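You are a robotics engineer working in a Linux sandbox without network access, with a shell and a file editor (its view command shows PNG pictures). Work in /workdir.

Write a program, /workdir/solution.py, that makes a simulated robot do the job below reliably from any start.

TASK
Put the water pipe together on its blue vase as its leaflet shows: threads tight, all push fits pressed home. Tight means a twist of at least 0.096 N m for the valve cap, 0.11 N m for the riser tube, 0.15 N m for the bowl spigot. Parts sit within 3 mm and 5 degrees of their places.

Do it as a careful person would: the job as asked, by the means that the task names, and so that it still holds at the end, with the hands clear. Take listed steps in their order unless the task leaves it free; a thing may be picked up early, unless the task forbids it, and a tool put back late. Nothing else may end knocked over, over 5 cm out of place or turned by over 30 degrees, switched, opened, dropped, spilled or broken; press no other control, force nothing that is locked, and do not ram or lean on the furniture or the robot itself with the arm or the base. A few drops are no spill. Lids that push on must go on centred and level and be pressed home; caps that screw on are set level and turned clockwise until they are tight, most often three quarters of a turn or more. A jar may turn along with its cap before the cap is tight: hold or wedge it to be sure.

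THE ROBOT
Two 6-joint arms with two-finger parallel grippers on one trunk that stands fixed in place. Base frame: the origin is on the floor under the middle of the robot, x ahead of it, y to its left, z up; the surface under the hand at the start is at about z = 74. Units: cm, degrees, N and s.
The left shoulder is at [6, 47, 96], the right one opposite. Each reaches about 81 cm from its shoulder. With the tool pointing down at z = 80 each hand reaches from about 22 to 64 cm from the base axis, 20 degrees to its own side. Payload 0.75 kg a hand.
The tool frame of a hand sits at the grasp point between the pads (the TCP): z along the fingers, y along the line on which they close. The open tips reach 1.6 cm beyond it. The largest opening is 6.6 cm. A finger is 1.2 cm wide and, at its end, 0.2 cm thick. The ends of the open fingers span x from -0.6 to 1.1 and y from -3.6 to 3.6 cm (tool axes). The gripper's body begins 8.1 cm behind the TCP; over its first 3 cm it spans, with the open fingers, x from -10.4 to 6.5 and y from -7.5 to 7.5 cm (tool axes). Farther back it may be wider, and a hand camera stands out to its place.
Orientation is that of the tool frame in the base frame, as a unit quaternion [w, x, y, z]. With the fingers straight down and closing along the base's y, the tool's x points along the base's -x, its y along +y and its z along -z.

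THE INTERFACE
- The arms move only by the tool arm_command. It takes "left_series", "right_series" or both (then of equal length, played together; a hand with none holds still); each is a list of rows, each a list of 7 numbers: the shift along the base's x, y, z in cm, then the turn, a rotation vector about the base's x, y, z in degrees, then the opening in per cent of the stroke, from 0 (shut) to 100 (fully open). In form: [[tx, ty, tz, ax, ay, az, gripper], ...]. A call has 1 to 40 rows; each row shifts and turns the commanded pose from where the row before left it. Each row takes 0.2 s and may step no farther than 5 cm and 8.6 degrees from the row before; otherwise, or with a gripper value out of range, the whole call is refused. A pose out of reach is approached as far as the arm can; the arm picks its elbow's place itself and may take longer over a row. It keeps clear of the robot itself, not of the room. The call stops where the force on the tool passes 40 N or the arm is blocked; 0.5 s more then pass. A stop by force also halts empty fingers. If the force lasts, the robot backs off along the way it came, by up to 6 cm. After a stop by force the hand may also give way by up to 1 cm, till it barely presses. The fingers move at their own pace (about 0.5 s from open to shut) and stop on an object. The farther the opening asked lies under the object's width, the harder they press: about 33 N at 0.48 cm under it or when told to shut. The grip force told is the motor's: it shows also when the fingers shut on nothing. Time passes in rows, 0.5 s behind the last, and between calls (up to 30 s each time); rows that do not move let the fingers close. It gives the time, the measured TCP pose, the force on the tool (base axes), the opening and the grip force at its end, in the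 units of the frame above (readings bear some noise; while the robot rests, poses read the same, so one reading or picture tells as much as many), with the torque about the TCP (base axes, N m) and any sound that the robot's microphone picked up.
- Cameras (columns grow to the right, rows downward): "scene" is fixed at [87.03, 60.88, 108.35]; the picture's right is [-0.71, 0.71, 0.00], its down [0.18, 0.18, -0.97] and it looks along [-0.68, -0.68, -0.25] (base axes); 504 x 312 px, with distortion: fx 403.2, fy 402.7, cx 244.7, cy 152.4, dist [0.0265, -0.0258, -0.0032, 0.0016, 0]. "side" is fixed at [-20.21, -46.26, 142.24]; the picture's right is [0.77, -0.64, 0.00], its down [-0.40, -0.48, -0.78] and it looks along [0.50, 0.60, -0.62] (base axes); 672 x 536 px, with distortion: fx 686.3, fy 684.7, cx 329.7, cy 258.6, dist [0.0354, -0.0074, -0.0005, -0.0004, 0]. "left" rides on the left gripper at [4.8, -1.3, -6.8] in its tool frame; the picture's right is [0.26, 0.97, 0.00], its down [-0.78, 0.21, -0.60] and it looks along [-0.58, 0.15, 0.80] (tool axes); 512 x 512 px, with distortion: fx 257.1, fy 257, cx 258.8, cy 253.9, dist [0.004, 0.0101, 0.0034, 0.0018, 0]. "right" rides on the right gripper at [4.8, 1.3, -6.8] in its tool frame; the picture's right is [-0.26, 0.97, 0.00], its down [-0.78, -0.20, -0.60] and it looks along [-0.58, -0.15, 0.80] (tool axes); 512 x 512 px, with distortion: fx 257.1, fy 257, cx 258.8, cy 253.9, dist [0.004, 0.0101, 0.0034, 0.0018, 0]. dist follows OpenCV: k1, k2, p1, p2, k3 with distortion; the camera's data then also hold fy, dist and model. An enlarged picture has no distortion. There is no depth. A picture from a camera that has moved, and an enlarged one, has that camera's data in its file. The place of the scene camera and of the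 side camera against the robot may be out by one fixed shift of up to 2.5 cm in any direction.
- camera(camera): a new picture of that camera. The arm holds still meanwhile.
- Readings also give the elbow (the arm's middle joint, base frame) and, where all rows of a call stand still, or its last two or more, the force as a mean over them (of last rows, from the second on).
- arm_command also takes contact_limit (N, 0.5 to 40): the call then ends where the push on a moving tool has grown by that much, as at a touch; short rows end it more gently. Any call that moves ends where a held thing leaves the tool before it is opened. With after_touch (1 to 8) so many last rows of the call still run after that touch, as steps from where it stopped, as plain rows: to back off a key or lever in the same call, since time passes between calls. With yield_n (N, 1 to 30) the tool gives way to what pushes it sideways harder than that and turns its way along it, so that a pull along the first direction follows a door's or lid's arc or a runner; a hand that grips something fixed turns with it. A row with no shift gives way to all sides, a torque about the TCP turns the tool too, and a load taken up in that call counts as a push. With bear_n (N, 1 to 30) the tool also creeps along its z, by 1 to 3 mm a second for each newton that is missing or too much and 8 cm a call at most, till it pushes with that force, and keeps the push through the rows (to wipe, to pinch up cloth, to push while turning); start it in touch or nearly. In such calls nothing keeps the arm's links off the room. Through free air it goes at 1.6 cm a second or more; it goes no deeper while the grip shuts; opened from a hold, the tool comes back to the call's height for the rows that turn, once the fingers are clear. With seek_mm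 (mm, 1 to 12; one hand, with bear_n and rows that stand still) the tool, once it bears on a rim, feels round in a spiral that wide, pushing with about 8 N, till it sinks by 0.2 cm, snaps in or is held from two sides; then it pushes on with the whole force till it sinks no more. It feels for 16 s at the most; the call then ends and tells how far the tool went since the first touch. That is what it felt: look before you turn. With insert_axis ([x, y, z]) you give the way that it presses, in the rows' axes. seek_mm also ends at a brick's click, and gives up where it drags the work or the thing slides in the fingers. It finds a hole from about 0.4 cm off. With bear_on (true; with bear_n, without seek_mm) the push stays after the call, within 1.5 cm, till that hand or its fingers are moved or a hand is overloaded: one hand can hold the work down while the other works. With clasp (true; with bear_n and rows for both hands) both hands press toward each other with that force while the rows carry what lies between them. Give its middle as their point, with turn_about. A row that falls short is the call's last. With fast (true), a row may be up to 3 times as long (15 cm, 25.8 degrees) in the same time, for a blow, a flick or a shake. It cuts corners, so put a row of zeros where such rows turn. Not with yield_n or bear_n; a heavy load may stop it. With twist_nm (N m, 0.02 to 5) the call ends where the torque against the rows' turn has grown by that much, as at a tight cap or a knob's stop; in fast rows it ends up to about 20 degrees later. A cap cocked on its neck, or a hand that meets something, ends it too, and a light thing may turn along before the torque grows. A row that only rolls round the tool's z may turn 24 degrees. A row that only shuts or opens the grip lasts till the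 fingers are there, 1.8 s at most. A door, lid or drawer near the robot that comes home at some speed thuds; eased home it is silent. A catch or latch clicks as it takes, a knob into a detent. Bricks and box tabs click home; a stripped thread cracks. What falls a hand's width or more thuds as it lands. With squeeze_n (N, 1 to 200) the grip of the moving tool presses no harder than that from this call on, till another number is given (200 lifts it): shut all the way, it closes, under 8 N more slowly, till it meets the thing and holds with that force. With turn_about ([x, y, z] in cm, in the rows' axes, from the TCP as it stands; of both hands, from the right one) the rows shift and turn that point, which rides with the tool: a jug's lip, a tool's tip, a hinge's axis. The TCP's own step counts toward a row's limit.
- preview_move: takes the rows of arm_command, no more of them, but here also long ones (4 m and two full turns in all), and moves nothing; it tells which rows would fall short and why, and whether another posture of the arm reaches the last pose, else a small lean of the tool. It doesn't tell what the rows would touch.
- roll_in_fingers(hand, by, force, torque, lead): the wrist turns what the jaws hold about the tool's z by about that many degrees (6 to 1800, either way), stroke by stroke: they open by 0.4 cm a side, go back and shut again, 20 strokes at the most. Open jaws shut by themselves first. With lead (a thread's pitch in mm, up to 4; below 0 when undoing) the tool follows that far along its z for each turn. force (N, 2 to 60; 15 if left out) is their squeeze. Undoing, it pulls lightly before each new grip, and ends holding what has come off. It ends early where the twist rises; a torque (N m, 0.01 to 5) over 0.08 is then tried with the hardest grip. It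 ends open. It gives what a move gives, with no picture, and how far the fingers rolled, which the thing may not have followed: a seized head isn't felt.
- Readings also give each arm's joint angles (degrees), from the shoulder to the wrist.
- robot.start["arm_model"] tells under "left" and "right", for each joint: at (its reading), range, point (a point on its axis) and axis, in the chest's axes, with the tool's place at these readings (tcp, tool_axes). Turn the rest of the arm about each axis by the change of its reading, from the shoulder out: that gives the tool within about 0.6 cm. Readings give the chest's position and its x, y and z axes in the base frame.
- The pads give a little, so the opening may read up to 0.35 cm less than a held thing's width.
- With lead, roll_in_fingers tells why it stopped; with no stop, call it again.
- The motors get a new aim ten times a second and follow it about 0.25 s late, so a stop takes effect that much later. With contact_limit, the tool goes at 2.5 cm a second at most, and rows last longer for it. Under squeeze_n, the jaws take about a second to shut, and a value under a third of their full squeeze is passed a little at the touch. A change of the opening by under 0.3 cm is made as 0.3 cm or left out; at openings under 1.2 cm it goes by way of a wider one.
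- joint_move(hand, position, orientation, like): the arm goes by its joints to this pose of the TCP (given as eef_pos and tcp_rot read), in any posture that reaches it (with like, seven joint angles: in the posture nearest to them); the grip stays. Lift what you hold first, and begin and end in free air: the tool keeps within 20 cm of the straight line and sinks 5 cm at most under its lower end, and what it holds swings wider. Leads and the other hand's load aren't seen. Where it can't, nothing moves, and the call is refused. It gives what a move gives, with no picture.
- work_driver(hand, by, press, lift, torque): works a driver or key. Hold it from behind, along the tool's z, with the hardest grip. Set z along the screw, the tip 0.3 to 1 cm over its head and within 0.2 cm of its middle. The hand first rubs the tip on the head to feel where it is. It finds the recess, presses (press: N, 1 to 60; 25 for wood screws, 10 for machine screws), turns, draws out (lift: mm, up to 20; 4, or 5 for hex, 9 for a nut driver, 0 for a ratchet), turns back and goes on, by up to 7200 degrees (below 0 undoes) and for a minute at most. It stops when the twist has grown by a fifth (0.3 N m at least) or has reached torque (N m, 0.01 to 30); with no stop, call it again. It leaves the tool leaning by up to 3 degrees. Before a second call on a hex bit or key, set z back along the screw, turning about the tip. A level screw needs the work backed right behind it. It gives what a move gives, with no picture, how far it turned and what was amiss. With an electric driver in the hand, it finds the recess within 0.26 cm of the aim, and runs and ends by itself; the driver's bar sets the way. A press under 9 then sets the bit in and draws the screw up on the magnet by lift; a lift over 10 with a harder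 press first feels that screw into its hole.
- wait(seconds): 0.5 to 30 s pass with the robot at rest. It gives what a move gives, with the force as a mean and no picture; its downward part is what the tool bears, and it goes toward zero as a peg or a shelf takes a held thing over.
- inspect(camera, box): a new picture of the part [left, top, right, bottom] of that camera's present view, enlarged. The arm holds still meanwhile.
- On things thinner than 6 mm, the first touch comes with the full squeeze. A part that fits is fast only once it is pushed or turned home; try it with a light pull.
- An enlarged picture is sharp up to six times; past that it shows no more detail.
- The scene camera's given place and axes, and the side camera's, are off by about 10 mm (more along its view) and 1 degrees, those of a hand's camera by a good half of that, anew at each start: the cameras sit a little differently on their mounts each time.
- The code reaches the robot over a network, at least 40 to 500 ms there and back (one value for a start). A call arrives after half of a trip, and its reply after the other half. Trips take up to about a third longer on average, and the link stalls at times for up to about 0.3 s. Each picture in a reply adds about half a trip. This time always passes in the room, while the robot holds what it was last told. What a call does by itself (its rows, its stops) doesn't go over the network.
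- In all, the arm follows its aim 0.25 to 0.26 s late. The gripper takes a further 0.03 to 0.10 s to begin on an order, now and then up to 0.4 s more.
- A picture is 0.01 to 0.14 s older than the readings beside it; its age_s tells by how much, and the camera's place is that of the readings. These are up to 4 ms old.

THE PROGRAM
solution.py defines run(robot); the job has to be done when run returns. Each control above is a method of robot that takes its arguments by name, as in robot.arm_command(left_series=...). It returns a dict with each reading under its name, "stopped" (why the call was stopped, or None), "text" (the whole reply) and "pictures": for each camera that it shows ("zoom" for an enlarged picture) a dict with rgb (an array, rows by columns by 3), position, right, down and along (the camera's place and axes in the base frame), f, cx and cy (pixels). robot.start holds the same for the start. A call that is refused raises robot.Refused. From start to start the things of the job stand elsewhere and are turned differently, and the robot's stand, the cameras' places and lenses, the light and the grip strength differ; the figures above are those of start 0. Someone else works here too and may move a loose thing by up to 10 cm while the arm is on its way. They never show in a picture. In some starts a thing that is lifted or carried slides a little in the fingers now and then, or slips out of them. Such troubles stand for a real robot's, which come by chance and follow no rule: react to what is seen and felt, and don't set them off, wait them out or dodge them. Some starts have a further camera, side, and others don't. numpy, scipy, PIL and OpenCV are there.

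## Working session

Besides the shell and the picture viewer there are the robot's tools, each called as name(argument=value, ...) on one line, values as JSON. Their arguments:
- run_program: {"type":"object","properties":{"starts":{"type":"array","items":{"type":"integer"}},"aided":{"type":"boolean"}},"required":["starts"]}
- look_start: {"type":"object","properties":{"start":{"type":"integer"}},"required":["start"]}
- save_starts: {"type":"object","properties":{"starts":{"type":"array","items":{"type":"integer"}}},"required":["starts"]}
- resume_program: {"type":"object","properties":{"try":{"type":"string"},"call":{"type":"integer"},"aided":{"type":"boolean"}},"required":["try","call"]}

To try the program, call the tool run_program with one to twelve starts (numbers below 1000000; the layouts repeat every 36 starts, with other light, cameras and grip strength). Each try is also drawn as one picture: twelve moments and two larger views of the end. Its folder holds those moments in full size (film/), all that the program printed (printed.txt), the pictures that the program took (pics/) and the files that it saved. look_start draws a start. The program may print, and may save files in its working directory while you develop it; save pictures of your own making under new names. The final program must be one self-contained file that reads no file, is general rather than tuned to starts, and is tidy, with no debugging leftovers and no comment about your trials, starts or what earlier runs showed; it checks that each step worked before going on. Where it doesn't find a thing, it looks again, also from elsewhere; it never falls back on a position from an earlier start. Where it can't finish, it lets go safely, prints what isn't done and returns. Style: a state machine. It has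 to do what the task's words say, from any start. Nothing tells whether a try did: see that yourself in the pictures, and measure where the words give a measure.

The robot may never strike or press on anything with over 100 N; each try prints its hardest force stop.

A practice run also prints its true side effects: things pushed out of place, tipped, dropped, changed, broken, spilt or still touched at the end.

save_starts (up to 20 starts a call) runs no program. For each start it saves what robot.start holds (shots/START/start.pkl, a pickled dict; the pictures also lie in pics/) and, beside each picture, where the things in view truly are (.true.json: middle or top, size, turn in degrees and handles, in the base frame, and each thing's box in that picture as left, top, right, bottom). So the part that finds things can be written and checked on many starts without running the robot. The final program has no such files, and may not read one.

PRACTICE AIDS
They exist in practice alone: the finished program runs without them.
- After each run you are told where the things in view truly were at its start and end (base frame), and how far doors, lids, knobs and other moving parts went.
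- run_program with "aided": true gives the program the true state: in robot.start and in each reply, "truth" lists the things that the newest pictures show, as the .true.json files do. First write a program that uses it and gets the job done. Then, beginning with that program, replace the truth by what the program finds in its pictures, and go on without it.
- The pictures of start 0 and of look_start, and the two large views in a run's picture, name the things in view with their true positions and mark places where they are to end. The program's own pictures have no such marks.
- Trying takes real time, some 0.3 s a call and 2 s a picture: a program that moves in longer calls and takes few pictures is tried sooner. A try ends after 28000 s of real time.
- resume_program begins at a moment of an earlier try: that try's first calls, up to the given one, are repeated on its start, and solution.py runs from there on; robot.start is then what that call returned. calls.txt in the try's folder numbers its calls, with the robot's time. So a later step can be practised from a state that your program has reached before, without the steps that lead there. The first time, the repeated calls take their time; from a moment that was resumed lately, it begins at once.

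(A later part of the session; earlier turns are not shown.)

```bash
cd /workdir/dev; cat src/h_plan.py
```

```text
# ---------------------------------------------------------------- the leaflet's steps, and ways to hold the parts

class Step:
    """A part's seat on the part under it, how far above the seat the two meet, and how it is made fast.

    A push fit is pressed with the fingertips at this (height, opening); a thread needs this torque (N m).
    """

    def __init__(self, name, onto, seat, entry, offset=0.0, stem=0.0, press=None, torque=None, pinch=None):
        self.name, self.onto, self.entry, self.press, self.torque = name, onto, entry, press, torque
        self.mouth, self.pinch = entry + stem, pinch
        self.seat = Pose(p=(offset, 0, seat))


STEPS = [
    Step("white seal", "vase", 8.9, 1.6, press=(2.5, 4.3)),
    Step("hub", "white seal", -6.0, 1.82, stem=6.68, press=(10.6, 2.4)),
    Step("ball", "hub", 10.7, 1.22, -PORT),
    Step("black seal", "hub", 11.11, 1.0, PORT, press=(1.8, 1.6)),
    Step("valve cap", "hub", 10.77, 1.15, -PORT, torque=0.096, pinch=(0.6, 2.58)),
    Step("hose spigot", "black seal", 0.5, 1.3, press=(4.1, 0.0)),
    Step("riser", "hub", 10.78, 0.67, torque=0.11, pinch=(0.45, 2.79)),
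    Step("collar", "riser", 1.5, 6.9),
    Step("bead", "riser", 4.1, 4.3),
    Step("dish", "riser", 7.1, 1.3),
    Step("bowl spigot", "riser", 7.5, 0.9, torque=0.15, pinch=(0.45, 2.7)),
    Step("orange seal", "bowl spigot", 1.3, 1.5, press=(0.79, 2.6)),
    Step("head", "orange seal", 0.79, 1.21, press=(5.2, 4.75)),
    Step("lid", "head", 4.5, 0.7),
]
HUB = STEPS[1]
NUT = Step("riser", "hub", 10.78, 0.67, press=(1.5, 1.7))

# Places to pinch: the point (x, z) on the part, its width there, the slope of the wall (degrees), and how far
# a soft part is squashed to hold it. A cone can only be pinched at its foot (z = 0), with the fingertips on the table.
HOLDS = {
    "vase": [(0, 9.4, 5.27)],
    "white seal": [(2.18, 2.15, 0.95), (1.91, 0.4, 0.43), (0, 2.05, 5.3, 0, 0.7)],
    "hub": [(PORT, 11.55, 2.3), (-PORT, 11.5, 1.78), (4.6, 9.7, 2.4), (-4.6, 9.7, 2.4), (0, 9.8, 5.19), (0, 7.55, 3.38)],
    "ball": [(0, 0.8, 1.2)],
    "black seal": [(0, 1.6, 2.3, 0, 0.16), (0, 0.3, 1.62, 0, 0.16)],
    "valve cap": [(0, 1.4, 2.58), (0, 0.5, 2.58)],
    "hose spigot": [(0, 3.35, 1.34), (0, 1.7, 1.88)],
    "riser": [(0, 3.0, 1.0), (0, 6.6, 1.0), (0, 1.0, 2.79), (0, 0.45, 2.79)],
    "collar": [(0, 0, 3.57)],
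    "bead": [(0, 1.7, 3.8)],
    "dish": [(5.5, 1.05, 0.25, 33)],
    "bowl spigot": [(0, 2.2, 1.58), (0, 0.7, 2.7)],
    "orange seal": [(0, 1.6, 2.35, 0, 0.2), (0, 0.4, 3.19, 0, 0.2)],
    "head": [(0, 4.55, 5.37), (0, 0.9, 3.57)],
    "lid": [(0, 2.8, 1.77), (0, 0.8, 5.6)],
}
AMPLE, SCANT = 1.5, 0.9
SPINS = [Pose(rot(EZ * spin)) for spin in range(0, 360, 15)]
# The far corners (x, y toward the middle, z) of the boxes that the robot keeps clear round its trunk and a shoulder.
TRUNK = np.array([[17.7, 99.0, 85.3], [15.0, -33.0, 92.0]])
PARK = np.array([10.0, -25.0, 105.0, 0.0, 100.0, 0.0])


class Grip:
    """The tool's pose in a part's frame, the part's width there, and the openings that let it in and hold it."""

    rank, low = 0.0, False

    def __init__(self, pose, width, play, closing=0.0):
        self.pose, self.width, self.opening, self.closing = pose, width, min(width + play, Arm.STROKE), closing

    def holds(self, width):
        """Whether fingers that came to rest this far apart have the part as planned."""
        return abs(width - (self.closing or self.width - 0.15)) < 0.5 if self.width else width > 0.3

    @classmethod
    def on(cls, R, play, x, z, width, slope=0, squash=None):
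        R = rot(EY * slope) @ R
        grip = cls(Pose(R, [x, 0, z] - R @ PINCH), width, play, width - squash if squash else 0.0)
        if z == 0:
            corner = [PINCH[0] - np.clip(1.4 * R[2, 0], -0.35, 0.35), 0, TIP]
            grip.pose, grip.low = Pose(R, (0.13 + 0.2 * abs(R[2, 0])) * EZ - R @ corner), True
        return grip

    def at(self, pose):
        return Grip(pose @ self.pose, self.width, self.opening - self.width)

    def gap(self, body):
        """The least gap to the part's own points as the hand comes in and the fingers begin to close."""
        stages = [(back, hand_balls(self.opening)) for back in (0, 0.7, 1.5, 3)] + [(0, hand_balls(self.width + 0.7))]
        return min((body.query(backed(self.pose, back) @ balls[:, :3])[0] - balls[:, 3]).min() for back, balls in stages)


@functools.lru_cache(None)
def grips(name, play):
    """The grips on a part, each ranked by its place and by the play that the open fingers leave."""
    body, found = cKDTree(SHAPES[name].surface(0.15)[0]), []
    for rank, hold in enumerate(HOLDS[name]):
        spins = range(0, 360, 30) if name == "hub" else (90, -90) if hold[0] else (0,)
        for spin, tilt in itertools.product(spins, range(-168, 181, 12 if play == AMPLE else 6)):
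            grip = Grip.on(tool_axes(spin, tilt), play, *hold)
            if grip.gap(body) > 0.21:
                grip.rank = rank * (0.3 if name == "hub" else 1.5) + 5 * (AMPLE - play)
                found.append(grip)
    return found


def bite(points, normals, tool):
    """How squarely (1 at best) the two pads would meet a surface if the fingers closed at this pose."""
    x, y, z = (tool.inv @ points).T
    between = (abs(x - PINCH[0]) < 0.5) & (abs(z - TIP + 0.55) < 0.5) & (abs(y) < Arm.STROKE / 2)
    if between.sum() < 6:
        return 0.0
    y, facing = y[between], normals[between] @ tool.R[:, 1]
    return min(facing[y > y.max() - 0.15].max(), -facing[y < y.min() + 0.15].min())


def alike(name, pose):
    """The poses that are the same to a thing as this one."""
    if not SHAPES[name].round:
        return [pose]
    plain = Pose(rot(EZ * heading(pose.axis)) @ rot(EY * angle(pose.axis, EZ)), pose.p)
    if abs(pose.axis[2]) > 0.7:
        return [plain @ spin for spin in SPINS]
    return [plain @ Pose(rot(EZ * (side + spin))) for side in (0, 180) for spin in (-45, -36, *range(-30, 31, 5), 36, 45)]


def backed(tool, distance):
    return tool.shifted(-distance * tool.axis)


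# ---------------------------------------------------------------- planning postures and routes

@functools.lru_cache(60)
def hand_balls(width):
    """Balls (x, y, z, radius) that cover the hand at this opening."""
    half = [(x, width / 2 + 0.08 + 0.27 * h, TIP - h, 0.08 + 0.17 * h) for h in (0.1, 0.6, 1.2, 2.0, 3.0, 4.2)
            for x in np.linspace(-0.1 - 0.25 * h, 0.76 + 0.08 * h, 3)]
    half += [(x, width / 2 + 1.5, z, 1.15) for x in (-1.7, 0, 1.7) for z in (-4.4, -6.2)]
    half += [(x, y, -8.5, 2.0) for x in (-1.1, 1.1) for y in (1.2, 3.7, 6.2)]
    half += [(4.9, 1.1, -7.5, 2.3), (-5.5, 0.5, -12, 3.2), (-8.2, 0.5, -12, 3.2)]
    return np.vstack([half, np.multiply(half, [1, -1, 1, 1]), [(0, 0, z, 4.0) for z in (-12.5, -16, -19.5)]])


def arm_balls(tool, q, balls):
    """The middles and radii of the balls round the hand and the forearm, for a stack of postures."""
    R, tcp, elbow, wrist, _ = tool.model.chain(q)
    forearm = elbow[:, None] + (wrist - elbow)[:, None] * np.linspace(0.2, 0.9, 7)[:, None]
    middles = np.concatenate([balls[:, :3] @ R.transpose(0, 2, 1) + tcp[:, None], forearm], 1)
    return tool.base.local @ middles, np.r_[balls[:, 3], np.full(7, 3.8)]


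def cloud(name, pose):
    shape = SHAPES[name]
    return pose @ shape.surface(0.4 if shape.radius < 15 else 1.2)[0]


class Space:
    """The room that an arm has among the things and the furniture."""

    def __init__(self, world, arm, floor, reserved, unless):
        self.world, self.arm, self.tool, self.floor = world, arm, arm.tool, floor
        things = [thing for thing in world.things.values() if thing.known or thing.base.name == "vase" and thing.sightings]
        points = [cloud(thing.name, thing.pose) for thing in things if thing not in (*unless, arm.held)]
        self.tree = cKDTree(np.vstack([*points, *reserved, np.zeros((1, 3))]), balanced_tree=False)
        self.clutter = world.chart.away(world.chart.clutter())

    def balls(self):
        """The balls round the hand as it is now, and round what it holds."""
        hand = hand_balls(round(max(self.arm.width, self.arm.opening), 1))
        if not self.arm.held:
            return hand
        load = self.arm.held.local @ self.arm.held.shape.surface(1.0)[0]
        return np.vstack([hand, np.c_[load, np.full(len(load), 0.2)]])

    def gaps(self, q, balls):
        """For each posture, the least gap between the arm and the room."""
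        points, radii = arm_balls(self.tool, q, balls)
        z = points[..., 2]
        things = np.minimum(self.tree.query(points, distance_upper_bound=6.5)[0], 6.5)
        as_read = arm_balls(self.tool, q - self.tool.errors[0], balls)[0]
        trunk = norm(np.maximum((self.tool.base.local.inv @ as_read)[:, :, None] * [1, self.tool.model.side, 1] - TRUNK, 0),
                     axis=-1).min(-1)
        clutter = np.hypot(self.world.chart.read(self.clutter, points), np.maximum(z - TABLE - 3, 0))
        floor = z - self.floor - radii
        return np.min([things - radii, trunk - radii, floor + 0.5, 4 * floor - 0.3, np.maximum(clutter - radii, 0.25)], (0, 2))

    def apart(self, q, balls):
        """For each posture, the least gap to the other arm, where it is and where it is about to be."""
        other = self.arm.other
        theirs, sizes = arm_balls(other.tool, np.array([other.tool.q, *other.claims]), hand_balls(round(other.width)))
        points, radii = arm_balls(self.tool, q, balls)
        distance, nearest = cKDTree(theirs.reshape(-1, 3)).query(points, 3)
        return (distance - sizes[nearest % len(sizes)] - radii[:, None]).min((1, 2))

    def strain(self, q, room):
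        """What a posture costs for being near a joint's limit, a straight wrist or a straight arm."""
        cost = 10 / (abs(room) + 1.5) + 4 * np.exp(-(q[:, 4] / 14) ** 2) + (q[:, 3] / 80) ** 2 + (q[:, 5] / 160) ** 4
        straight = 10 * np.exp((math.degrees(self.tool.model.crank) + 10 - q[:, 2]) / 14)
        return np.where(room > 0, cost + straight, np.inf)

    def rate(self, tools, opening, rise):
        """What it costs to work at each of these tool poses, to back away from it and to rise from it."""
        R, p = np.array([tool.R for tool in tools]), np.array([tool.p for tool in tools])
        there = self.tool.solve(R, p)
        solved = [there] + [self.tool.solve(R, p + shift, there[0]) for shift in (-2 * R[..., 2], -5 * R[..., 2], rise * EZ)]
        cost = np.max([self.strain(q, room) for q, room in solved], 0)
        for failed in self.arm.failures:
            cost += 4 * np.exp(-norm(p - failed.p, axis=1) / 3 - norm(R - failed.R, axis=(1, 2)) ** 2)
        gap = np.full(len(tools), 1.8)
        for q, _ in solved:
            some = np.isfinite(cost) & (gap > 0.08)
            gap[some] = np.minimum(gap[some], self.gaps(q[some], hand_balls(round(opening, 1))))
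        return np.where(gap > 0.08, cost + 1.2 / np.maximum(gap, 0.08), np.inf)

    def route(self, goal, margin):
        """Postures that lead to the goal and, away from their ends, keep a margin to everything; or None."""
        start, balls, random = self.tool.q, self.balls(), np.random.default_rng(int(10 * margin))
        nodes = [start, goal]
        for q in (start, goal):
            pose = self.tool.at(q)
            aside = random.uniform([-9, -9, 0], [9, 9, 22], (8 if margin > 1.9 else 24, 3))
            for shift in (4 * EZ, 9 * EZ, 15 * EZ, -6 * pose.axis, -12 * pose.axis, *aside):
                raised, room = self.tool.solve(pose.R, pose.p + shift, q)
                nodes += [raised] * int(room > 0)
        for share, back, bend in random.uniform([-0.2, 5, -10], [1.2, 50, 35], (30, 3)):
            between = start + (goal - start) * np.clip(share + random.normal(0, 0.2, 6), 0, 1)
            nodes.append(np.clip(between + [0, -back, bend, 0, (back - bend) / 2, 0], *(self.tool.model.limits + [6, -6]).T))
        nodes = np.array(nodes)
        nodes = nodes[np.r_[True, True, self.gaps(nodes[2:], balls) > 0]]
        ends = np.minimum(self.gaps(nodes[:2], balls), self.apart(nodes[:2], balls) - 1)
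        tips = self.tool.model.chain(nodes[:2])[1]

        def clear(a, b):
            q = np.linspace(a, b, int(abs(b - a) @ [1.0, 1.0, 0.8, 0.3, 0.4, 0.2] / (margin + 0.5)) + 3)
            need = (ends - 0.25 + 0.07 * margin * norm(self.tool.model.chain(q)[1][:, None] - tips, axis=-1)).min(1)
            return (np.minimum(self.gaps(q, balls), self.apart(q, balls) - 1) >= np.minimum(need, margin)).all()

        lengths = norm((nodes[:, None] - nodes) * [1, 1, 1, 0.6, 0.6, 0.4], axis=-1) + 6
        tried = set()
        while True:
            before = dijkstra(lengths, indices=0, return_predecessors=True)[1]
            if before[1] < 0:
                return None
            path = [1]
            while path[0]:
                path.insert(0, before[path[0]])
            for edge in set(zip(path, path[1:])) - tried:
                tried.add(edge)
                lengths[edge] *= clear(*nodes[list(edge)])
            if all(lengths[edge] for edge in zip(path, path[1:])):
                return nodes[path[1:]]

    def viewpoint(self, points, distances, slopes, worth):
        """The posture from which the camera best sees these points; worth(sight, distance) rates a line of sight."""
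        target, gaze = points.mean(0), swing([-0.2, 0, 1], EZ)
        lines = list(itertools.product(range(0, 360, 15), slopes))
        R = np.array([tool_axes(azimuth, 90 - slope) for azimuth, slope in lines])
        line, roll, distance = np.array(list(itertools.product(range(len(lines)), range(5), distances))).T
        sight = R[line, :, 2]
        R = R[line] @ turns(2, np.radians(60.0 * (roll - 2))) @ gaze
        eyes = target - sight * distance[:, None]
        q, room = self.tool.solve(R, eyes - R @ self.tool.mount.p)
        cost = 0.5 * self.strain(q, room - 2) + norm(q - self.tool.q, axis=1) / 150 - worth(sight, distance)
        other, balls = self.arm.other, self.balls()
        screens = [(shape, other.tool.pose) for shape in (HAND, *fingers(round(other.width, 2)))]
        screens += [(thing.shape, thing.pose) for thing in self.world.known()]

        @functools.lru_cache(None)
        def hidden_share(k):
            eye = Pose(p=eyes[line == k][0]).inv
            near = [(shape, eye @ pose) for shape, pose in screens if in_line(
                SHAPES["white seal"], eye @ Pose(p=target), shape, eye @ pose)]
            return hidden(eye @ points, near).mean()

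        best = np.inf, None
        for i in np.argsort(cost):
            if cost[i] >= best[0] - 1.0:
                break
            total = cost[i] + 5 * hidden_share(line[i])
            if total < best[0] and self.apart(q[[i]], balls)[0] > 3 and self.gaps(q[[i]], balls)[0] > 2.2:
                best = total, q[i]
        return best[1]

    def ways(self, choice, poses, rise, balance=None):
        """For each grip of a choice that will do, the best of these poses of a part at which to take it or to let it go.

        A heavy part pivots in the fingers if its point of balance lies far to the side of the line on which they close.
        """
        found, up = [], np.array([pose.R[2] for pose in poses])
        for grip in choice:
            lean = up @ grip.pose.R
            askew = abs(lean[:, 1]) - abs(grip.pose.R[2, 1])
            some = np.flatnonzero((lean[:, 2] < 0.25) & (askew < 0.75))
            if len(some):
                cost = self.rate([poses[i] @ grip.pose for i in some], grip.opening, rise) + grip.rank / 2
                cost += np.degrees(np.arccos(np.minimum(-lean[some, 2], 1))) / 30 + 5 * abs(askew[some])
                if balance is not None:
                    cost += (up[some] @ cross(balance - grip.pose @ PINCH, grip.pose.R[:, 1]) / 2) ** 6
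                found.append(Way(cost.min(), self.arm, grip, poses[some[cost.argmin()]]))
        return sorted((way for way in found if way.cost < np.inf), key=first)

    def nips(self, thing):
        """The ways to get any bit of a part between the fingertips, if only well enough to drag it."""
        spots = [(x, 0, z) for x, z, *_ in HOLDS[thing.name]] + [z * EZ for z in np.arange(0.7, thing.shape.height, 1.4)]
        ahead, found = heading(thing.middle - self.tool.model.shoulder), []
        axes = [tool_axes(ahead + aside, tilt, roll) for aside in range(-56, 57, 8)
                for tilt in (0, 12, 24, *range(34, 63, 4)) for roll in range(-90, 91, 15)]
        for spot in np.maximum(thing.pose @ np.array(spots), [-np.inf, -np.inf, TABLE + 0.65]):
            tools = [Pose(R, spot - R @ (PINCH + 0.1 * EZ)) for R in axes]
            for opening in (2.8, 4.4, Arm.STROKE):
                costs = self.rate(tools, opening, 1.0)
                for i in np.argsort(costs)[:min(60, np.isfinite(costs).sum())]:
                    grip = Grip(thing.pose.inv @ tools[i], 0.0, opening)
                    square = bite(*thing.shape.surface(0.15), grip.pose)
                    if square > 0.65:
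                        found.append(Way(costs[i] + 15 * (1 - square) + 4 * abs(tools[i].R[2, 1]), self.arm, grip, thing.pose))
        return found


Way = collections.namedtuple("Way", "cost arm grip pose")


class Errand:
    """An arm takes a part at one pose and brings it to another, where the other arm's errand may begin."""

    def __init__(self, thing, pick, put, onward=None):
        self.thing, self.arm, self.grip, self.start, self.goal = thing, pick.arm, pick.grip, pick.pose, put.pose
        self.onward, self.cost = onward, pick.cost + put.cost + (onward.cost + 2 if onward else 0)


def hands_gap(one, other):
    """The room between two hands as they come to these grips and close, less an allowance that grows toward the wrists."""
    balls = [np.vstack([hand_balls(grip.width), hand_balls(grip.opening), hand_balls(grip.opening) - [0, 0, 2, 0]])
             for grip in (one, other)]
    sizes = [each[:, 3] + 0.08 * (TIP - each[:, 2]) for each in balls]
    return (cdist(one.pose @ balls[0][:, :3], other.pose @ balls[1][:, :3]) - sizes[0][:, None] - sizes[1]).min()


@functools.lru_cache(4000)
def spin_between(name, giver, taker):
    """The turn of a part about its axis that leaves most room between two hands with these grips, or None."""
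    gap, spin = max(((hands_gap(giver, taker.at(spin)), spin) for spin in SPINS[::3 if SHAPES[name].round else 24]), key=first)
    return spin if gap > 0.25 else None


def meeting(thing, spaces, pick, put):
    """The errand in which one hand passes a part to the other in free air, or None."""
    spin = spin_between(thing.name, pick.grip, put.grip)
    if spin is None:
        return None
    tools = {pick.arm: pick.grip.pose, put.arm: spin @ put.grip.pose}
    facing = swing(tools[pick.arm].axis - tools[put.arm].axis, put.arm.model.shoulder - pick.arm.model.shoulder)
    R = np.array([rot([pitch, 0, yaw]) @ rot(EY * roll) @ facing
                  for pitch, yaw, roll in itertools.product((-20, 0, 20), (-25, 0, 25), range(0, 360, 20))])
    spots = np.array(list(itertools.product((27, 35, 43), (-20, -10, 0, 10, 20), (TABLE + 12, TABLE + 20))), float)
    R, spots = np.tile(R, (len(spots), 1, 1)), np.repeat(spots, len(R), 0)
    p, cost, postures = spots - R @ thing.pivot, (spots[:, 2] - TABLE) / 12, {}
    for arm, tool in tools.items():
        postures[arm], room = arm.tool.solve(R @ tool.R, p + R @ tool.p)
        cost = cost + spaces[arm].strain(postures[arm], room - 6)
    for i in np.argsort(cost)[:min(60, (cost < 12).sum())]:
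        poses = Pose(R[i], p[i]), Pose(R[i], p[i]) @ spin
        if spaces[pick.arm].tree.query(cloud(thing.name, poses[0]), distance_upper_bound=3)[0].min() > 3:
            give, take = (Way(spaces[way.arm].rate([pose @ way.grip.pose], way.grip.opening, 0)[0] / 2, way.arm, way.grip, pose)
                          for way, pose in zip((pick, put), poses))
            if give.cost + take.cost < cost[i] / 2 + 1.5:
                return Errand(thing, pick, give, Errand(thing, take, put))
    return None
```

```bash
cd /workdir/dev; cat src/g_sight.py src/f_arm.py
```

```text
# ---------------------------------------------------------------- learning from pictures

WORK_SPACE = np.array([[17.0, -54.0], [82.0, 54.0]])
LONG = ("hub", "riser", "hose spigot")
SURE = 0.28
SYMMETRY = {"hub": 180, "rack": 360, "block": 90}


def resting(name, pose):
    """The pose nearest to this one in which a thing rests firmly on the table."""
    middle, firm = pose @ SHAPES[name].middle, rests(name)[name in ("hub", "hose spigot"):]
    rest = min(firm, key=lambda rest: abs(angle(rest.axis, EZ) - angle(pose.axis, EZ)))
    pose = pose.turned(swing(pose.axis, rot(EZ * (heading(pose.axis) - heading(rest.axis))) @ rest.axis), middle)
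    if name == "hub":
        pose = pose.turned(swing(pose.R[:, 0], pose.R[:, 0] * [1, 1, 0]), middle)
    return pose.shifted(EZ * (rest @ SHAPES[name].middle - middle))


class Shot:
    """A picture from a hand's camera, to be used before that arm moves on."""

    def __init__(self, world, arm, box=None):
        self.world, self.arm, self.camera = world, arm, arm.tool.camera
        self.view = arm.picture(box)

    @classmethod
    def of(cls, world, arm, thing, margin=1.0):
        return cls(world, arm, arm.box_round(thing.middle, thing.shape.radius + margin))

    def blockers(self, *unless):
        inward = self.camera.pose.inv
        return [(shape, inward @ pose) for shape, pose in self.world.solids() if shape not in unless]

    def shows(self, point):
        point = self.camera.pose.inv @ point
        return point[2] > 1 and self.view.holds(self.view.project(point))

    def slopes(self, frame, shape):
        point = frame.pose @ shape.middle
        return twice(self.camera.pose.R.T) @ (frame.slopes(point) - self.camera.slopes(point))

    def match(self, frame, shape, slack=variances([0.06, 0.06, 0.15], 1.0)):
        slopes = self.slopes(frame, shape)
        doubt = 2 * slopes @ self.world.belief.doubt @ slopes.T + slack
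        return find(self.view, shape, self.camera.pose.inv @ frame.pose, self.blockers(shape), doubt)

    def tint(self, fit, name):
        """The share of a fitted thing that has the right colour."""
        points = fit.pose @ fit.shape.facing(fit.pose.inv.p)
        points = points[self.view.holds(self.view.project(points)) & ~hidden(points, fit.blockers)]
        if len(points) < 3:
            return 0.0
        return painted(sample(self.view.colour, self.view.project(points)[None]), PAINT[name]).mean()

    def convinces(self, fit, name):
        """Whether a fit is whole enough to stand for a new find; seen end-on, a long part is like any knob."""
        if fit.share < 0.6 or name in LONG and abs(fit.pose.axis @ unit(fit.pose.p)) > 0.93 and fit.score < 0.55:
            return False
        return fit.weakest() > (0.25 if name in LONG else 0.38) and self.tint(fit, name) > 0.3

    def below(self, uv, height):
        """The point at this height that a pixel shows."""
        camera = self.camera.pose
        ray = self.view.ray(uv) @ camera.R.T
        return camera.p + ray * (height - camera.p[2]) / np.minimum(ray[..., 2:], -0.05)

    def beside(self, solids):
        """The pixels that look at the work space and show none of these placed shapes."""
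        w, h = self.view.size
        spots = self.below(np.stack(np.meshgrid(np.arange(2, w, 4), np.arange(2, h, 4)), -1), TABLE + 2)
        mask = ((spots[..., :2] > WORK_SPACE[0]) & (spots[..., :2] < WORK_SPACE[1])).all(-1)
        mask = cv2.resize(mask.astype(np.uint8), (w, h))
        for shape, pose in solids:
            for solid in shape.solids:
                points = pose @ solid.corners
                if (points[:, 2] > 0.8).sum() > 2:
                    points[:, 2] = np.maximum(points[:, 2], 0.8)
                    corners = cv2.convexHull(self.view.project(points).astype(np.int32))
                    cv2.fillConvexPoly(mask, corners, 0)
                    cv2.polylines(mask, [corners], True, 0, 9)
        return mask > 0

    def patches(self, paint, radius, mask):
        """The pixels at the middles of patches of about this colour and size."""
        colour = self.view.colour
        here = painted(colour, paint) & mask
        if paint == "steel":
            shine = np.log(colour[..., 2] + 0.3)
            streaked = cv2.dilate(abs(shine - cv2.GaussianBlur(shine, (0, 0), 3)), np.ones((5, 5), np.uint8)) > 0.07
            here = streaked & (cv2.erode(here.astype(np.uint8), np.ones((7, 7), np.uint8)) > 0)
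        if paint == "white":
            here &= colour[..., 2] > 1.2
        here = pooled(here.astype(np.float32), 4)
        size = 0.2 * radius * self.view.f / (self.camera.pose.p[2] - TABLE)
        strength = cv2.GaussianBlur(here, (0, 0), 0.6 * size) - cv2.GaussianBlur(here, (0, 0), 1.8 * size)
        found = []
        while strength.max() > 0.07 and len(found) < 5:
            v, u = np.unravel_index(strength.argmax(), strength.shape)
            found.append(np.array([4 * u + 2, 4 * v + 2]))
            cv2.circle(strength, (int(u), int(v)), int(1.3 * size) + 2, 0, -1)
        return found

    def guesses(self, name, uv, reach, fallen):
        """How well each way of resting near this pixel suits the picture, as (score, name, pose in the room)."""
        shape, camera, found = SHAPES[name], self.camera.pose, []
        blockers = self.blockers(shape)
        props = [blocker for blocker in blockers if blocker[0] in (SHAPES["rack"], SHAPES["block"])]
        for rest in rests(name)[:None if fallen else 2 if name in LONG else 1]:
            middles = np.array([self.below(uv, (rest @ shape.middle)[2] + rise) for rise in (0, 0.7, 2.3)])
            spot = middles[hidden(camera.inv @ (middles - 0.4 * EZ), props).argmin()] - rest @ shape.middle
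            upright = abs(rest.axis[2]) > 0.99
            for yaw in range(0, SYMMETRY.get(name, 1) if upright else 360, 15 if shape.radius > 3.5 else 30):
                pose = camera.inv @ Pose(rot(EZ * yaw), spot) @ rest
                if yaw == 0:
                    near = [blocker for blocker in blockers if in_line(shape, pose, *blocker)]
                score, pose = search(self.view, shape, pose, reach, near)[0]
                found.append((score, name, camera @ pose))
        return sorted(found, key=first, reverse=True)

    def sheet(self):
        """The pose of the leaflet, as a sheet brighter than all round it, and how many cm of its border agree."""
        shine = cv2.dilate(self.view.tone.min(2), np.ones((3, 3), np.uint8))
        paper = cv2.dilate(painted(self.view.colour, "paper").astype(np.uint8), np.ones((5, 5), np.uint8))
        rays = self.view.ray(np.stack(np.meshgrid(*map(np.arange, self.view.size // 8)), -1).reshape(-1, 2) * 8 + 4)
        free = ~hidden(20 * rays, self.blockers()[:4]).reshape(self.view.size[::-1] // 8)
        foot, top = SHAPES["leaflet"].corners[[0, 4]] * [1, 0, 1]
        up, long = unit(top - foot), norm(top - foot)
        border = [(foot + y * EY + s * long * up, up * (2 * s - 1)) for y in range(-18, 19, 4) for s in (0, 1)]
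        border += [(foot + 21 * s * EY + h * up, s * EY) for h in range(3, 30, 4) for s in (1, -1)]
        points = np.array([[point - 0.6 * out, point + 0.9 * out] for point, out in border])
        spots = np.stack(np.meshgrid(np.arange(58, 88, 0.8), np.arange(-32, 18, 1.0), [TABLE]), -1).reshape(-1, 3)
        found = []
        for yaw in range(-14, 15, 2):
            uv = self.view.project(self.camera.pose.inv @ (points @ rot(EZ * yaw).T + spots[:, None, None]))
            u, v = np.moveaxis(np.clip(uv, 0, self.view.size - 1).astype(int), -1, 0)
            agree = np.clip((shine[v, u] @ [1, -1]) / 10, 0, 1) * paper[v, u][..., 0] - 0.5
            length = 8 * (agree * (self.view.holds(uv) & free[v // 8, u // 8]).all(-1)).sum(1)
            found.append((length.max(), Pose(rot(EZ * yaw), spots[length.argmax()])))
        return max(found, key=first)

    def absorb(self, frame, fit, limit=35.0):
        """Corrects the belief by a fit, unless the two are too much at odds."""
        middle = fit.pose @ fit.shape.middle
        flaw = variances(0.015, 200 if fit.shape is SHAPES["ball"] else min(1.0, 2.0 / fit.shape.radius))
        squashed = any(arm.held is frame and "seal" in frame.name for arm in self.world.arms)
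        flaw[:3, :3] += np.outer(middle, middle) * ((0.06 if squashed else 0.012) / min(fit.shape.radius, 4.0)) ** 2
        for coarseness in (30.0, 1.0):
            slopes = fit.root @ self.slopes(frame, fit.shape)
            miss = -fit.misfit(self.camera.pose.inv @ frame.pose)
            noise = coarseness * (1 + (0.52 / fit.score) ** 7) * (np.eye(6) + fit.root @ flaw @ fit.root.T)
            if coarseness > 1:
                fit.surprise = self.world.belief.surprise(slopes, miss, noise / 15)
                if fit.surprise > limit:
                    return False
            self.world.belief.learn(slopes, miss, noise)
        return True


class Chart:
    """What the pictures have shown of the table top, in squares of 1 cm."""

    def __init__(self):
        x, y = np.meshgrid(*(np.arange(low, high + 1) for low, high in WORK_SPACE.T), indexing="ij")
        self.spots = np.stack([x, y, np.full(x.shape, TABLE)], -1)
        self.seen, self.bare, self.searched = np.zeros((3, *x.shape))

    def add(self, shot):
        points = shot.camera.pose.inv @ self.spots
        uv = shot.view.project(points)
        seen = shot.view.holds(uv) & (sample(shot.beside(shot.blockers()).astype(np.float32), uv) > 0.5)
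        seen = seen * np.clip((60 - norm(points, axis=-1)) / 20, 0, 1)
        self.seen += seen
        self.searched += seen
        self.bare += seen * (sample(shot.view.colour, uv)[..., 1] < 0.22)

    def wipe(self, spot, radius):
        stale = (norm((self.spots - spot)[..., :2], axis=-1) < radius) & (self.bare < 0.1 * self.seen)
        self.seen[stale] = 0

    def away(self, squares):
        """For each square, the distance to the nearest of these."""
        return ndimage.distance_transform_edt(~squares) if squares.any() else np.full(squares.shape, 99.0)

    def clutter(self):
        """Squares on which something other than the table or a known thing was seen."""
        return ndimage.binary_opening((self.seen > 0.3) & (self.bare < 0.1 * self.seen), np.ones((2, 2)))

    def read(self, values, points):
        return ndimage.map_coordinates(values, np.moveaxis(points[..., :2] - WORK_SPACE[0], -1, 0), order=1, mode="nearest")


class World:
    def __init__(self, robot):
        self.belief, self.chart, self.sounds = Belief(), Chart(), collections.Counter()
        self.arms = [Arm(robot, self.belief, self.sounds, hand) for hand in HANDS]
        self.arms[0].other, self.arms[1].other = self.arms[::-1]
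        self.things = {name: Thing(self.belief, name) for name in SHAPES}

    def known(self):
        return [thing for thing in self.things.values() if thing.known]

    def solids(self):
        hands = [(shape, arm.tool.pose) for arm in self.arms for shape in fingers(round(arm.width, 2))]
        return hands + [(thing.shape, thing.pose) for thing in self.known()]

    def pin(self, thing, pose, shift, turn, limit=20.0):
        """Learns that a thing has a pose, along those of the room's axes for which the deviation is small."""
        slopes, noise = thing.slopes(thing.middle), variances(shift, turn)
        miss = difference(pose, thing.pose, thing.pivot)
        if self.belief.surprise(slopes, miss, noise) < limit:
            self.belief.learn(slopes, miss, noise)

    def settle(self, thing, slack=1.0):
        """Learns that a thing rests on the table, if it seems to."""
        pose = resting(thing.name, thing.pose)
        upright = abs(pose.axis[2]) > 0.99
        rack = self.things["rack"]
        if thing.name != "ball" and (upright or rack.known and norm(rack.middle - thing.middle) > 13):
            self.pin(thing, pose, slack * np.array([9, 9, 0.03 if upright else 0.08]),
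                     slack * np.array([0.2, 0.2, 90]) if upright else 90, limit=14.0)

    def relax(self):
        """Lets newer pictures count for more than older ones."""
        for arm in self.arms:
            arm.tool.relax(0.004)
        for thing in self.known():
            if not thing.parent:
                thing.loosen(variances(0.05, 0.4))

    def doubt_between(self, frame, other, point):
        slopes = frame.slopes(point) - other.slopes(point)
        return slopes @ self.belief.doubt @ slopes.T

    def check(self, shot, thing, mover=None, least=0.36):
        """Looks for a thing where it should be: the fit if it is there, None if it is out of sight, else False.

        The mover is the frame that takes the blame if the thing shows clearly better a little way off.
        """
        fit = shot.match(thing, thing.shape)
        if fit.share < (0.15 if fit.score > 0.65 else 0.3) and fit.outline.length < 10:
            return None
        if mover and fit.score < 0.62:
            moved = shot.match(thing, thing.shape, variances(0.5, 6.0))
            if moved.score > max(fit.score + 0.12, 0.5) and moved.share > max(0.8 * fit.share, 0.3):
                fit = moved
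                mover.jostle()
        if 0.36 <= fit.score < least:
            return None
        seen = fit.score >= least and shot.tint(fit, thing.name) >= 0.25
        if seen and not shot.absorb(thing, fit):
            if mover and fit.score > 0.55:
                mover.jostle()
            seen = shot.absorb(thing, fit)
        if not seen:
            return False if fit.share > 0.6 else None
        sight = unit(shot.camera.pose.p - thing.middle)
        if all(angle(sight, other) > 15 for other in thing.sightings):
            thing.sightings.append(sight)
            thing.trust += fit.score - 0.3
        return fit

    def review(self, shot):
        """Checks the known things in a picture, and forgets those that are missed more often than seen."""
        for thing in sorted(self.known(), key=lambda thing: -thing.shape.radius):
            if thing.name in PAINT and shot.shows(thing.middle):
                seen = thing.trust > SURE and self.check(shot, thing)
                if seen is False and not thing.parent and self.check(Shot.of(self, shot.arm, thing), thing) is False:
                    thing.trust = min(thing.trust - 0.25, SURE)

    def scan(self, shot, paints, fallen):
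        """Looks in a picture for the missing things of these colours."""
        for paint in paints:
            for name in PAINTS[paint][3]:
                if self.things[name].trust > SURE or name == "block" and not self.things["rack"].known:
                    continue
                mask = shot.beside(shot.blockers(*[SHAPES["rack"], SHAPES["block"]] * (paint in ("red", "steel") or fallen)))
                radius = min(SHAPES[name].radius, 5.0)
                leads = [shot.guesses(name, uv, 1.0 + 0.6 * radius, fallen)[0] for uv in shot.patches(paint, radius, mask)]
                for score, _, pose in sorted(leads, key=first, reverse=True)[:2]:
                    if score > (0.27 if name in LONG else 0.33) and self.things[name].trust <= SURE:
                        self.identify(shot.arm, name, pose, fallen)

    def identify(self, arm, name, pose, fallen):
        """Takes a close picture of what may be a missing thing, and weighs it against the others of its colour."""
        spot = pose @ SHAPES[name].middle
        shot = Shot(self, arm, arm.box_round(spot, SHAPES[name].radius + 1.2))
        camera = shot.camera.pose
        uv, fits = shot.view.project(camera.inv @ spot), []
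        doubt = twice(camera.R.T) @ variances([0.5, 0.5, 0.9], 5.0) @ twice(camera.R)
        for rival in PAINTS[PAINT[name]][3]:
            shape = SHAPES[rival]
            if self.things[rival].trust > SURE and norm(self.things[rival].middle - spot) > shape.radius:
                continue
            guesses = shot.guesses(rival, uv, 1.0 + abs(shape.radius - SHAPES[name].radius), fallen or shape.radius < 2.5)
            for score, _, guess in guesses[:2]:
                for spin in (0, 180) if rival == "hub" else (0,):
                    if score > max(0.26, guesses[0][0] - 0.08):
                        fit = find(shot.view, shape, camera.inv @ guess @ Pose(rot(EZ * spin)), shot.blockers(shape), doubt)
                        if shot.convinces(fit, rival):
                            odd = guess.axis[2] < 0.7 and rival not in LONG and not fallen
                            fits.append(((fit.score - 0.25 - 0.08 * odd) * fit.outline.length ** 0.4, rival, fit))
        if fits:
            _, name, fit = max(fits, key=first)
            if fit.score > 0.44 and fit.score - 0.3 > self.things[name].trust:
                self.admit(shot, self.things[name], fit)

    def admit(self, shot, thing, fit):
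        pose = shot.camera.pose @ fit.pose
        if thing.name == "ball" or thing.name == "bead" and pose.axis[2] < 0:
            pose = pose.turned(swing(pose.axis, EZ if thing.name == "ball" else -pose.axis), pose @ thing.pivot)
        thing.put(spun_like(pose, thing.pose) if thing.shape.round else pose, variances(4.0, 12.0))
        thing.trust, thing.sightings = fit.score - 0.3, [unit(shot.camera.pose.p - thing.middle)]
        shot.absorb(thing, fit)
        if thing.trust > SURE:
            self.settle(thing, 8.0)
        else:
            thing.loosen(variances(0.4, 4.0))
        self.chart.wipe(thing.middle, thing.shape.radius + 0.6 * thing.shape.height)

    def seek_leaflet(self, arm):
        length, pose = Shot(self, arm).sheet()
        leaflet = self.things["leaflet"]
        if (length - 25) / 70 > leaflet.trust:
            leaflet.put(pose, variances(1.0, 2.0))
            leaflet.trust = (length - 25) / 70


# ---------------------------------------------------------------- moving an arm

class Trouble(Exception):
    """A step did not work out; the message tells what was seen or felt."""


class Arm:
    """Drives one arm to true postures, allowing for the give (degrees per N m) and the drag in its joints."""

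    STROKE = 6.6
    GIVE = np.array([0.3, 0.155, 0.17, 0.7, 0.35, 1.0])
    DRAG = np.array([0.27, 0.1, 0.08, 0.1, 0.1, 0.28])
    DRAG_UNDER_LOAD = np.array([0.0, 0.08, 0.08, 0.0, 0.0, 0.0])

    def __init__(self, robot, belief, sounds, hand):
        self.robot, self.sounds, self.hand, self.other = robot, sounds, hand, None
        self.model = Kinematics(robot.start, hand)
        motors = self.read(robot.start)
        self.lens = View.of(robot.start["pictures"][hand])
        self.tool = Tool(belief, self.model, motors, self.model.forward(motors).inv @ self.lens.pose)
        self.sense, self.opening, self.held, self.steadies = np.zeros(6), self.STROKE, None, False
        self.claims, self.failures = [], []
        self.aim = self.lead(motors)

    @property
    def busy(self):
        return bool(self.held or self.steadies)

    def read(self, reply):
        self.width, self.force = reply[self.hand + "_width"], np.array(reply[self.hand + "_force"])
        self.torque = np.array(reply[self.hand + "_wrist_torque"])
        axes = Rotation.from_quat(np.roll(reply[self.hand + "_tcp_rot"], -1)).as_matrix()
        motors = np.array(reply[self.hand + "_joint angles"])[Kinematics.MOVING]
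        return self.model.refined(motors, 0.03, Pose(axes, reply[self.hand + "_eef_pos"]), (0.02, 0.06))

    def listen(self, reply):
        self.sounds.update(re.findall("snap|pop", str(reply.get("heard"))))
        return reply

    def heed(self, reply):
        for arm in (self, self.other):
            arm.tool.follow(arm.read(reply))
        self.listen(reply)
        for arm in (self, self.other):
            if arm.held and f"({arm.hand} hand): the held thing left" in str(reply["stopped"]):
                thing, arm.held = arm.held, None
                thing.put(thing.pose, variances(0.3, 3.0))
                thing.trust = 0.0
                raise Trouble(f"the {thing.name} slipped out of the {arm.hand} hand")
        return reply

    def picture(self, box=None):
        if box is None:
            view = View.of(self.listen(self.robot.camera(camera=self.hand))["pictures"][self.hand])
        else:
            view = View.of(self.listen(self.robot.inspect(camera=self.hand, box=box))["pictures"]["zoom"])
        self.tool.follow(self.model.refined(self.tool.motors, 0.2, view.pose @ self.tool.mount.inv, (0.01, 0.03)))
        return view

    def box_round(self, point, radius):
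        """The square of the camera's picture that shows a ball in the room."""
        uv = self.lens.project(self.tool.camera.pose.inv @ point + radius * np.vstack([np.eye(3), -np.eye(3)]))
        half = int(np.clip(0.55 * np.ptp(uv, axis=0).max(), 43, self.lens.size.min() // 2))
        u, v = np.clip(uv.mean(0), half, self.lens.size - half).astype(int).tolist()
        return [u - half, v - half, u + half, v + half]

    def lag(self, motors, push=0.0):
        """The aim that holds the motors at these angles while the tool pushes down (N), and the drag to either side."""
        borne = (WEIGHTS.get(self.held.name, 0.3) if self.held else 0.0) - push
        load = self.model.weights(motors) - 0.01 * np.degrees(borne * self.model.jacobian(motors)[2])
        return motors - self.GIVE * load, self.DRAG + self.DRAG_UNDER_LOAD * abs(load)

    def lead(self, motors, push=0.0):
        middle, drag = self.lag(motors, push)
        return middle + self.sense * drag

    def resync(self):
        self.aim = self.lead(self.tool.motors)

    def play(self, aims, pace):
        """Takes the aim through these motor angles, at up to pace cm a row."""
        rows, before = [], self.model.forward(self.aim)
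        for aim in aims:
            rates = [self.model.jacobian(q) @ (aim - self.aim) for q in np.linspace(self.aim, aim, 5)]
            count = int(max(max(norm(rate[:3]) / pace, norm(rate[3:]) / min(7.8, 8 * pace)) for rate in rates)) + 1
            shares = np.r_[np.arange(0.5 if pace > 2 else 1, count), count] / count
            for pose in map(self.model.forward, self.aim + shares[:, None] * (aim - self.aim)):
                rows.append([*difference(pose, before, np.zeros(3)).tolist(), 100 * self.opening / self.STROKE])
                before = pose
            self.aim = aim
        for start in range(0, len(rows), 40):
            reply = self.heed(self.robot.arm_command(**{self.hand + "_series": rows[start:start + 40]}))
            if reply["stopped"]:
                self.resync()
                return reply["stopped"]
        return None

    def move(self, postures, pace=4.0, free=True, push=0.0):
        """Goes through true postures: in free air, till it has swung out, or else perhaps held up by what it touches."""
        aims, motors = [], self.tool.motors
        middle, drag = self.lag(motors, push)
        self.sense = np.clip((self.aim - middle) / drag, -1, 1)
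        for goal in map(self.tool.motors_for, postures):
            sense, most = self.sense, np.minimum(0.8 + 0.3 * abs(goal - motors), 1)
            self.sense = np.clip(sense + (goal - motors) / 0.1, np.minimum(-most, sense), np.maximum(most, sense))
            if abs(sense - self.sense)[:3].max() > 1:
                aims.append(self.lead(motors, push))
            aims.append(self.lead(goal, push))
            motors = goal
        rest = 1 + int(1 + pace) if free else 1
        stopped = self.play(aims + aims[-1:] * rest, pace)
        if free:
            self.resync()
            if stopped:
                raise Trouble(f"the {self.hand} arm was stopped: {stopped}")
        return stopped

    def glide(self, pose, pace=1.0, free=True):
        """Takes the tool to a pose along a straight line."""
        here = self.tool.pose
        shares = np.linspace(0, 1, int(norm(pose.p - here.p) / 2.5) + 2)[1:]
        solved = [self.tool.solve(step.R, step.p, self.tool.q) for step in (here.toward(pose, s) for s in shares)]
        if min(room for _, room in solved) < -4:
            raise Trouble(f"a place is beyond the reach of the {self.hand} arm")
        return self.move([q for q, _ in solved], pace, free)

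    def reach(self, pose, within, point=PINCH, pace=1.0):
        """Glides to a pose and corrects, until a point of the tool is within so many cm of its place."""
        miss = pose @ point - self.tool.pose @ point
        for attempt in range(6):
            if norm(miss * [1, 1, 0.6]) < within * (1 + attempt / 8):
                break
            askew = norm(rotvec(pose.R @ self.tool.pose.R.T)) > 1.0
            self.glide(pose if askew or norm(miss) > 1.0 else self.tool.pose.shifted(miss), pace)
            before, miss = miss, pose @ point - self.tool.pose @ point
            if attempt and norm(miss) > 0.2 + 1.5 * within and norm(miss - before) < 0.08:
                raise Trouble(f"the {self.hand} hand met something on its way")

    def lean(self, pose, force):
        """Pushes straight down with about this force (N) on what holds the tool up at a pose."""
        here, below = (self.tool.motors_for(self.tool.solve(pose.R, pose.p - depth * EZ, self.tool.q)[0]) for depth in (0, 1))
        self.sense = np.clip(3 * (below - here), -1, 1) * min(force / 5, 1)
        return self.play([self.lead(here, force)] * 3, 0.5)

    def set_fingers(self, opening):
        self.opening = float(np.clip(opening, 0.0, self.STROKE))
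        self.play([self.aim], 1.0)

    def spread(self):
        """Has empty fingers open during the next move, which clears the camera's view."""
        if not self.held:
            self.opening = self.STROKE
```

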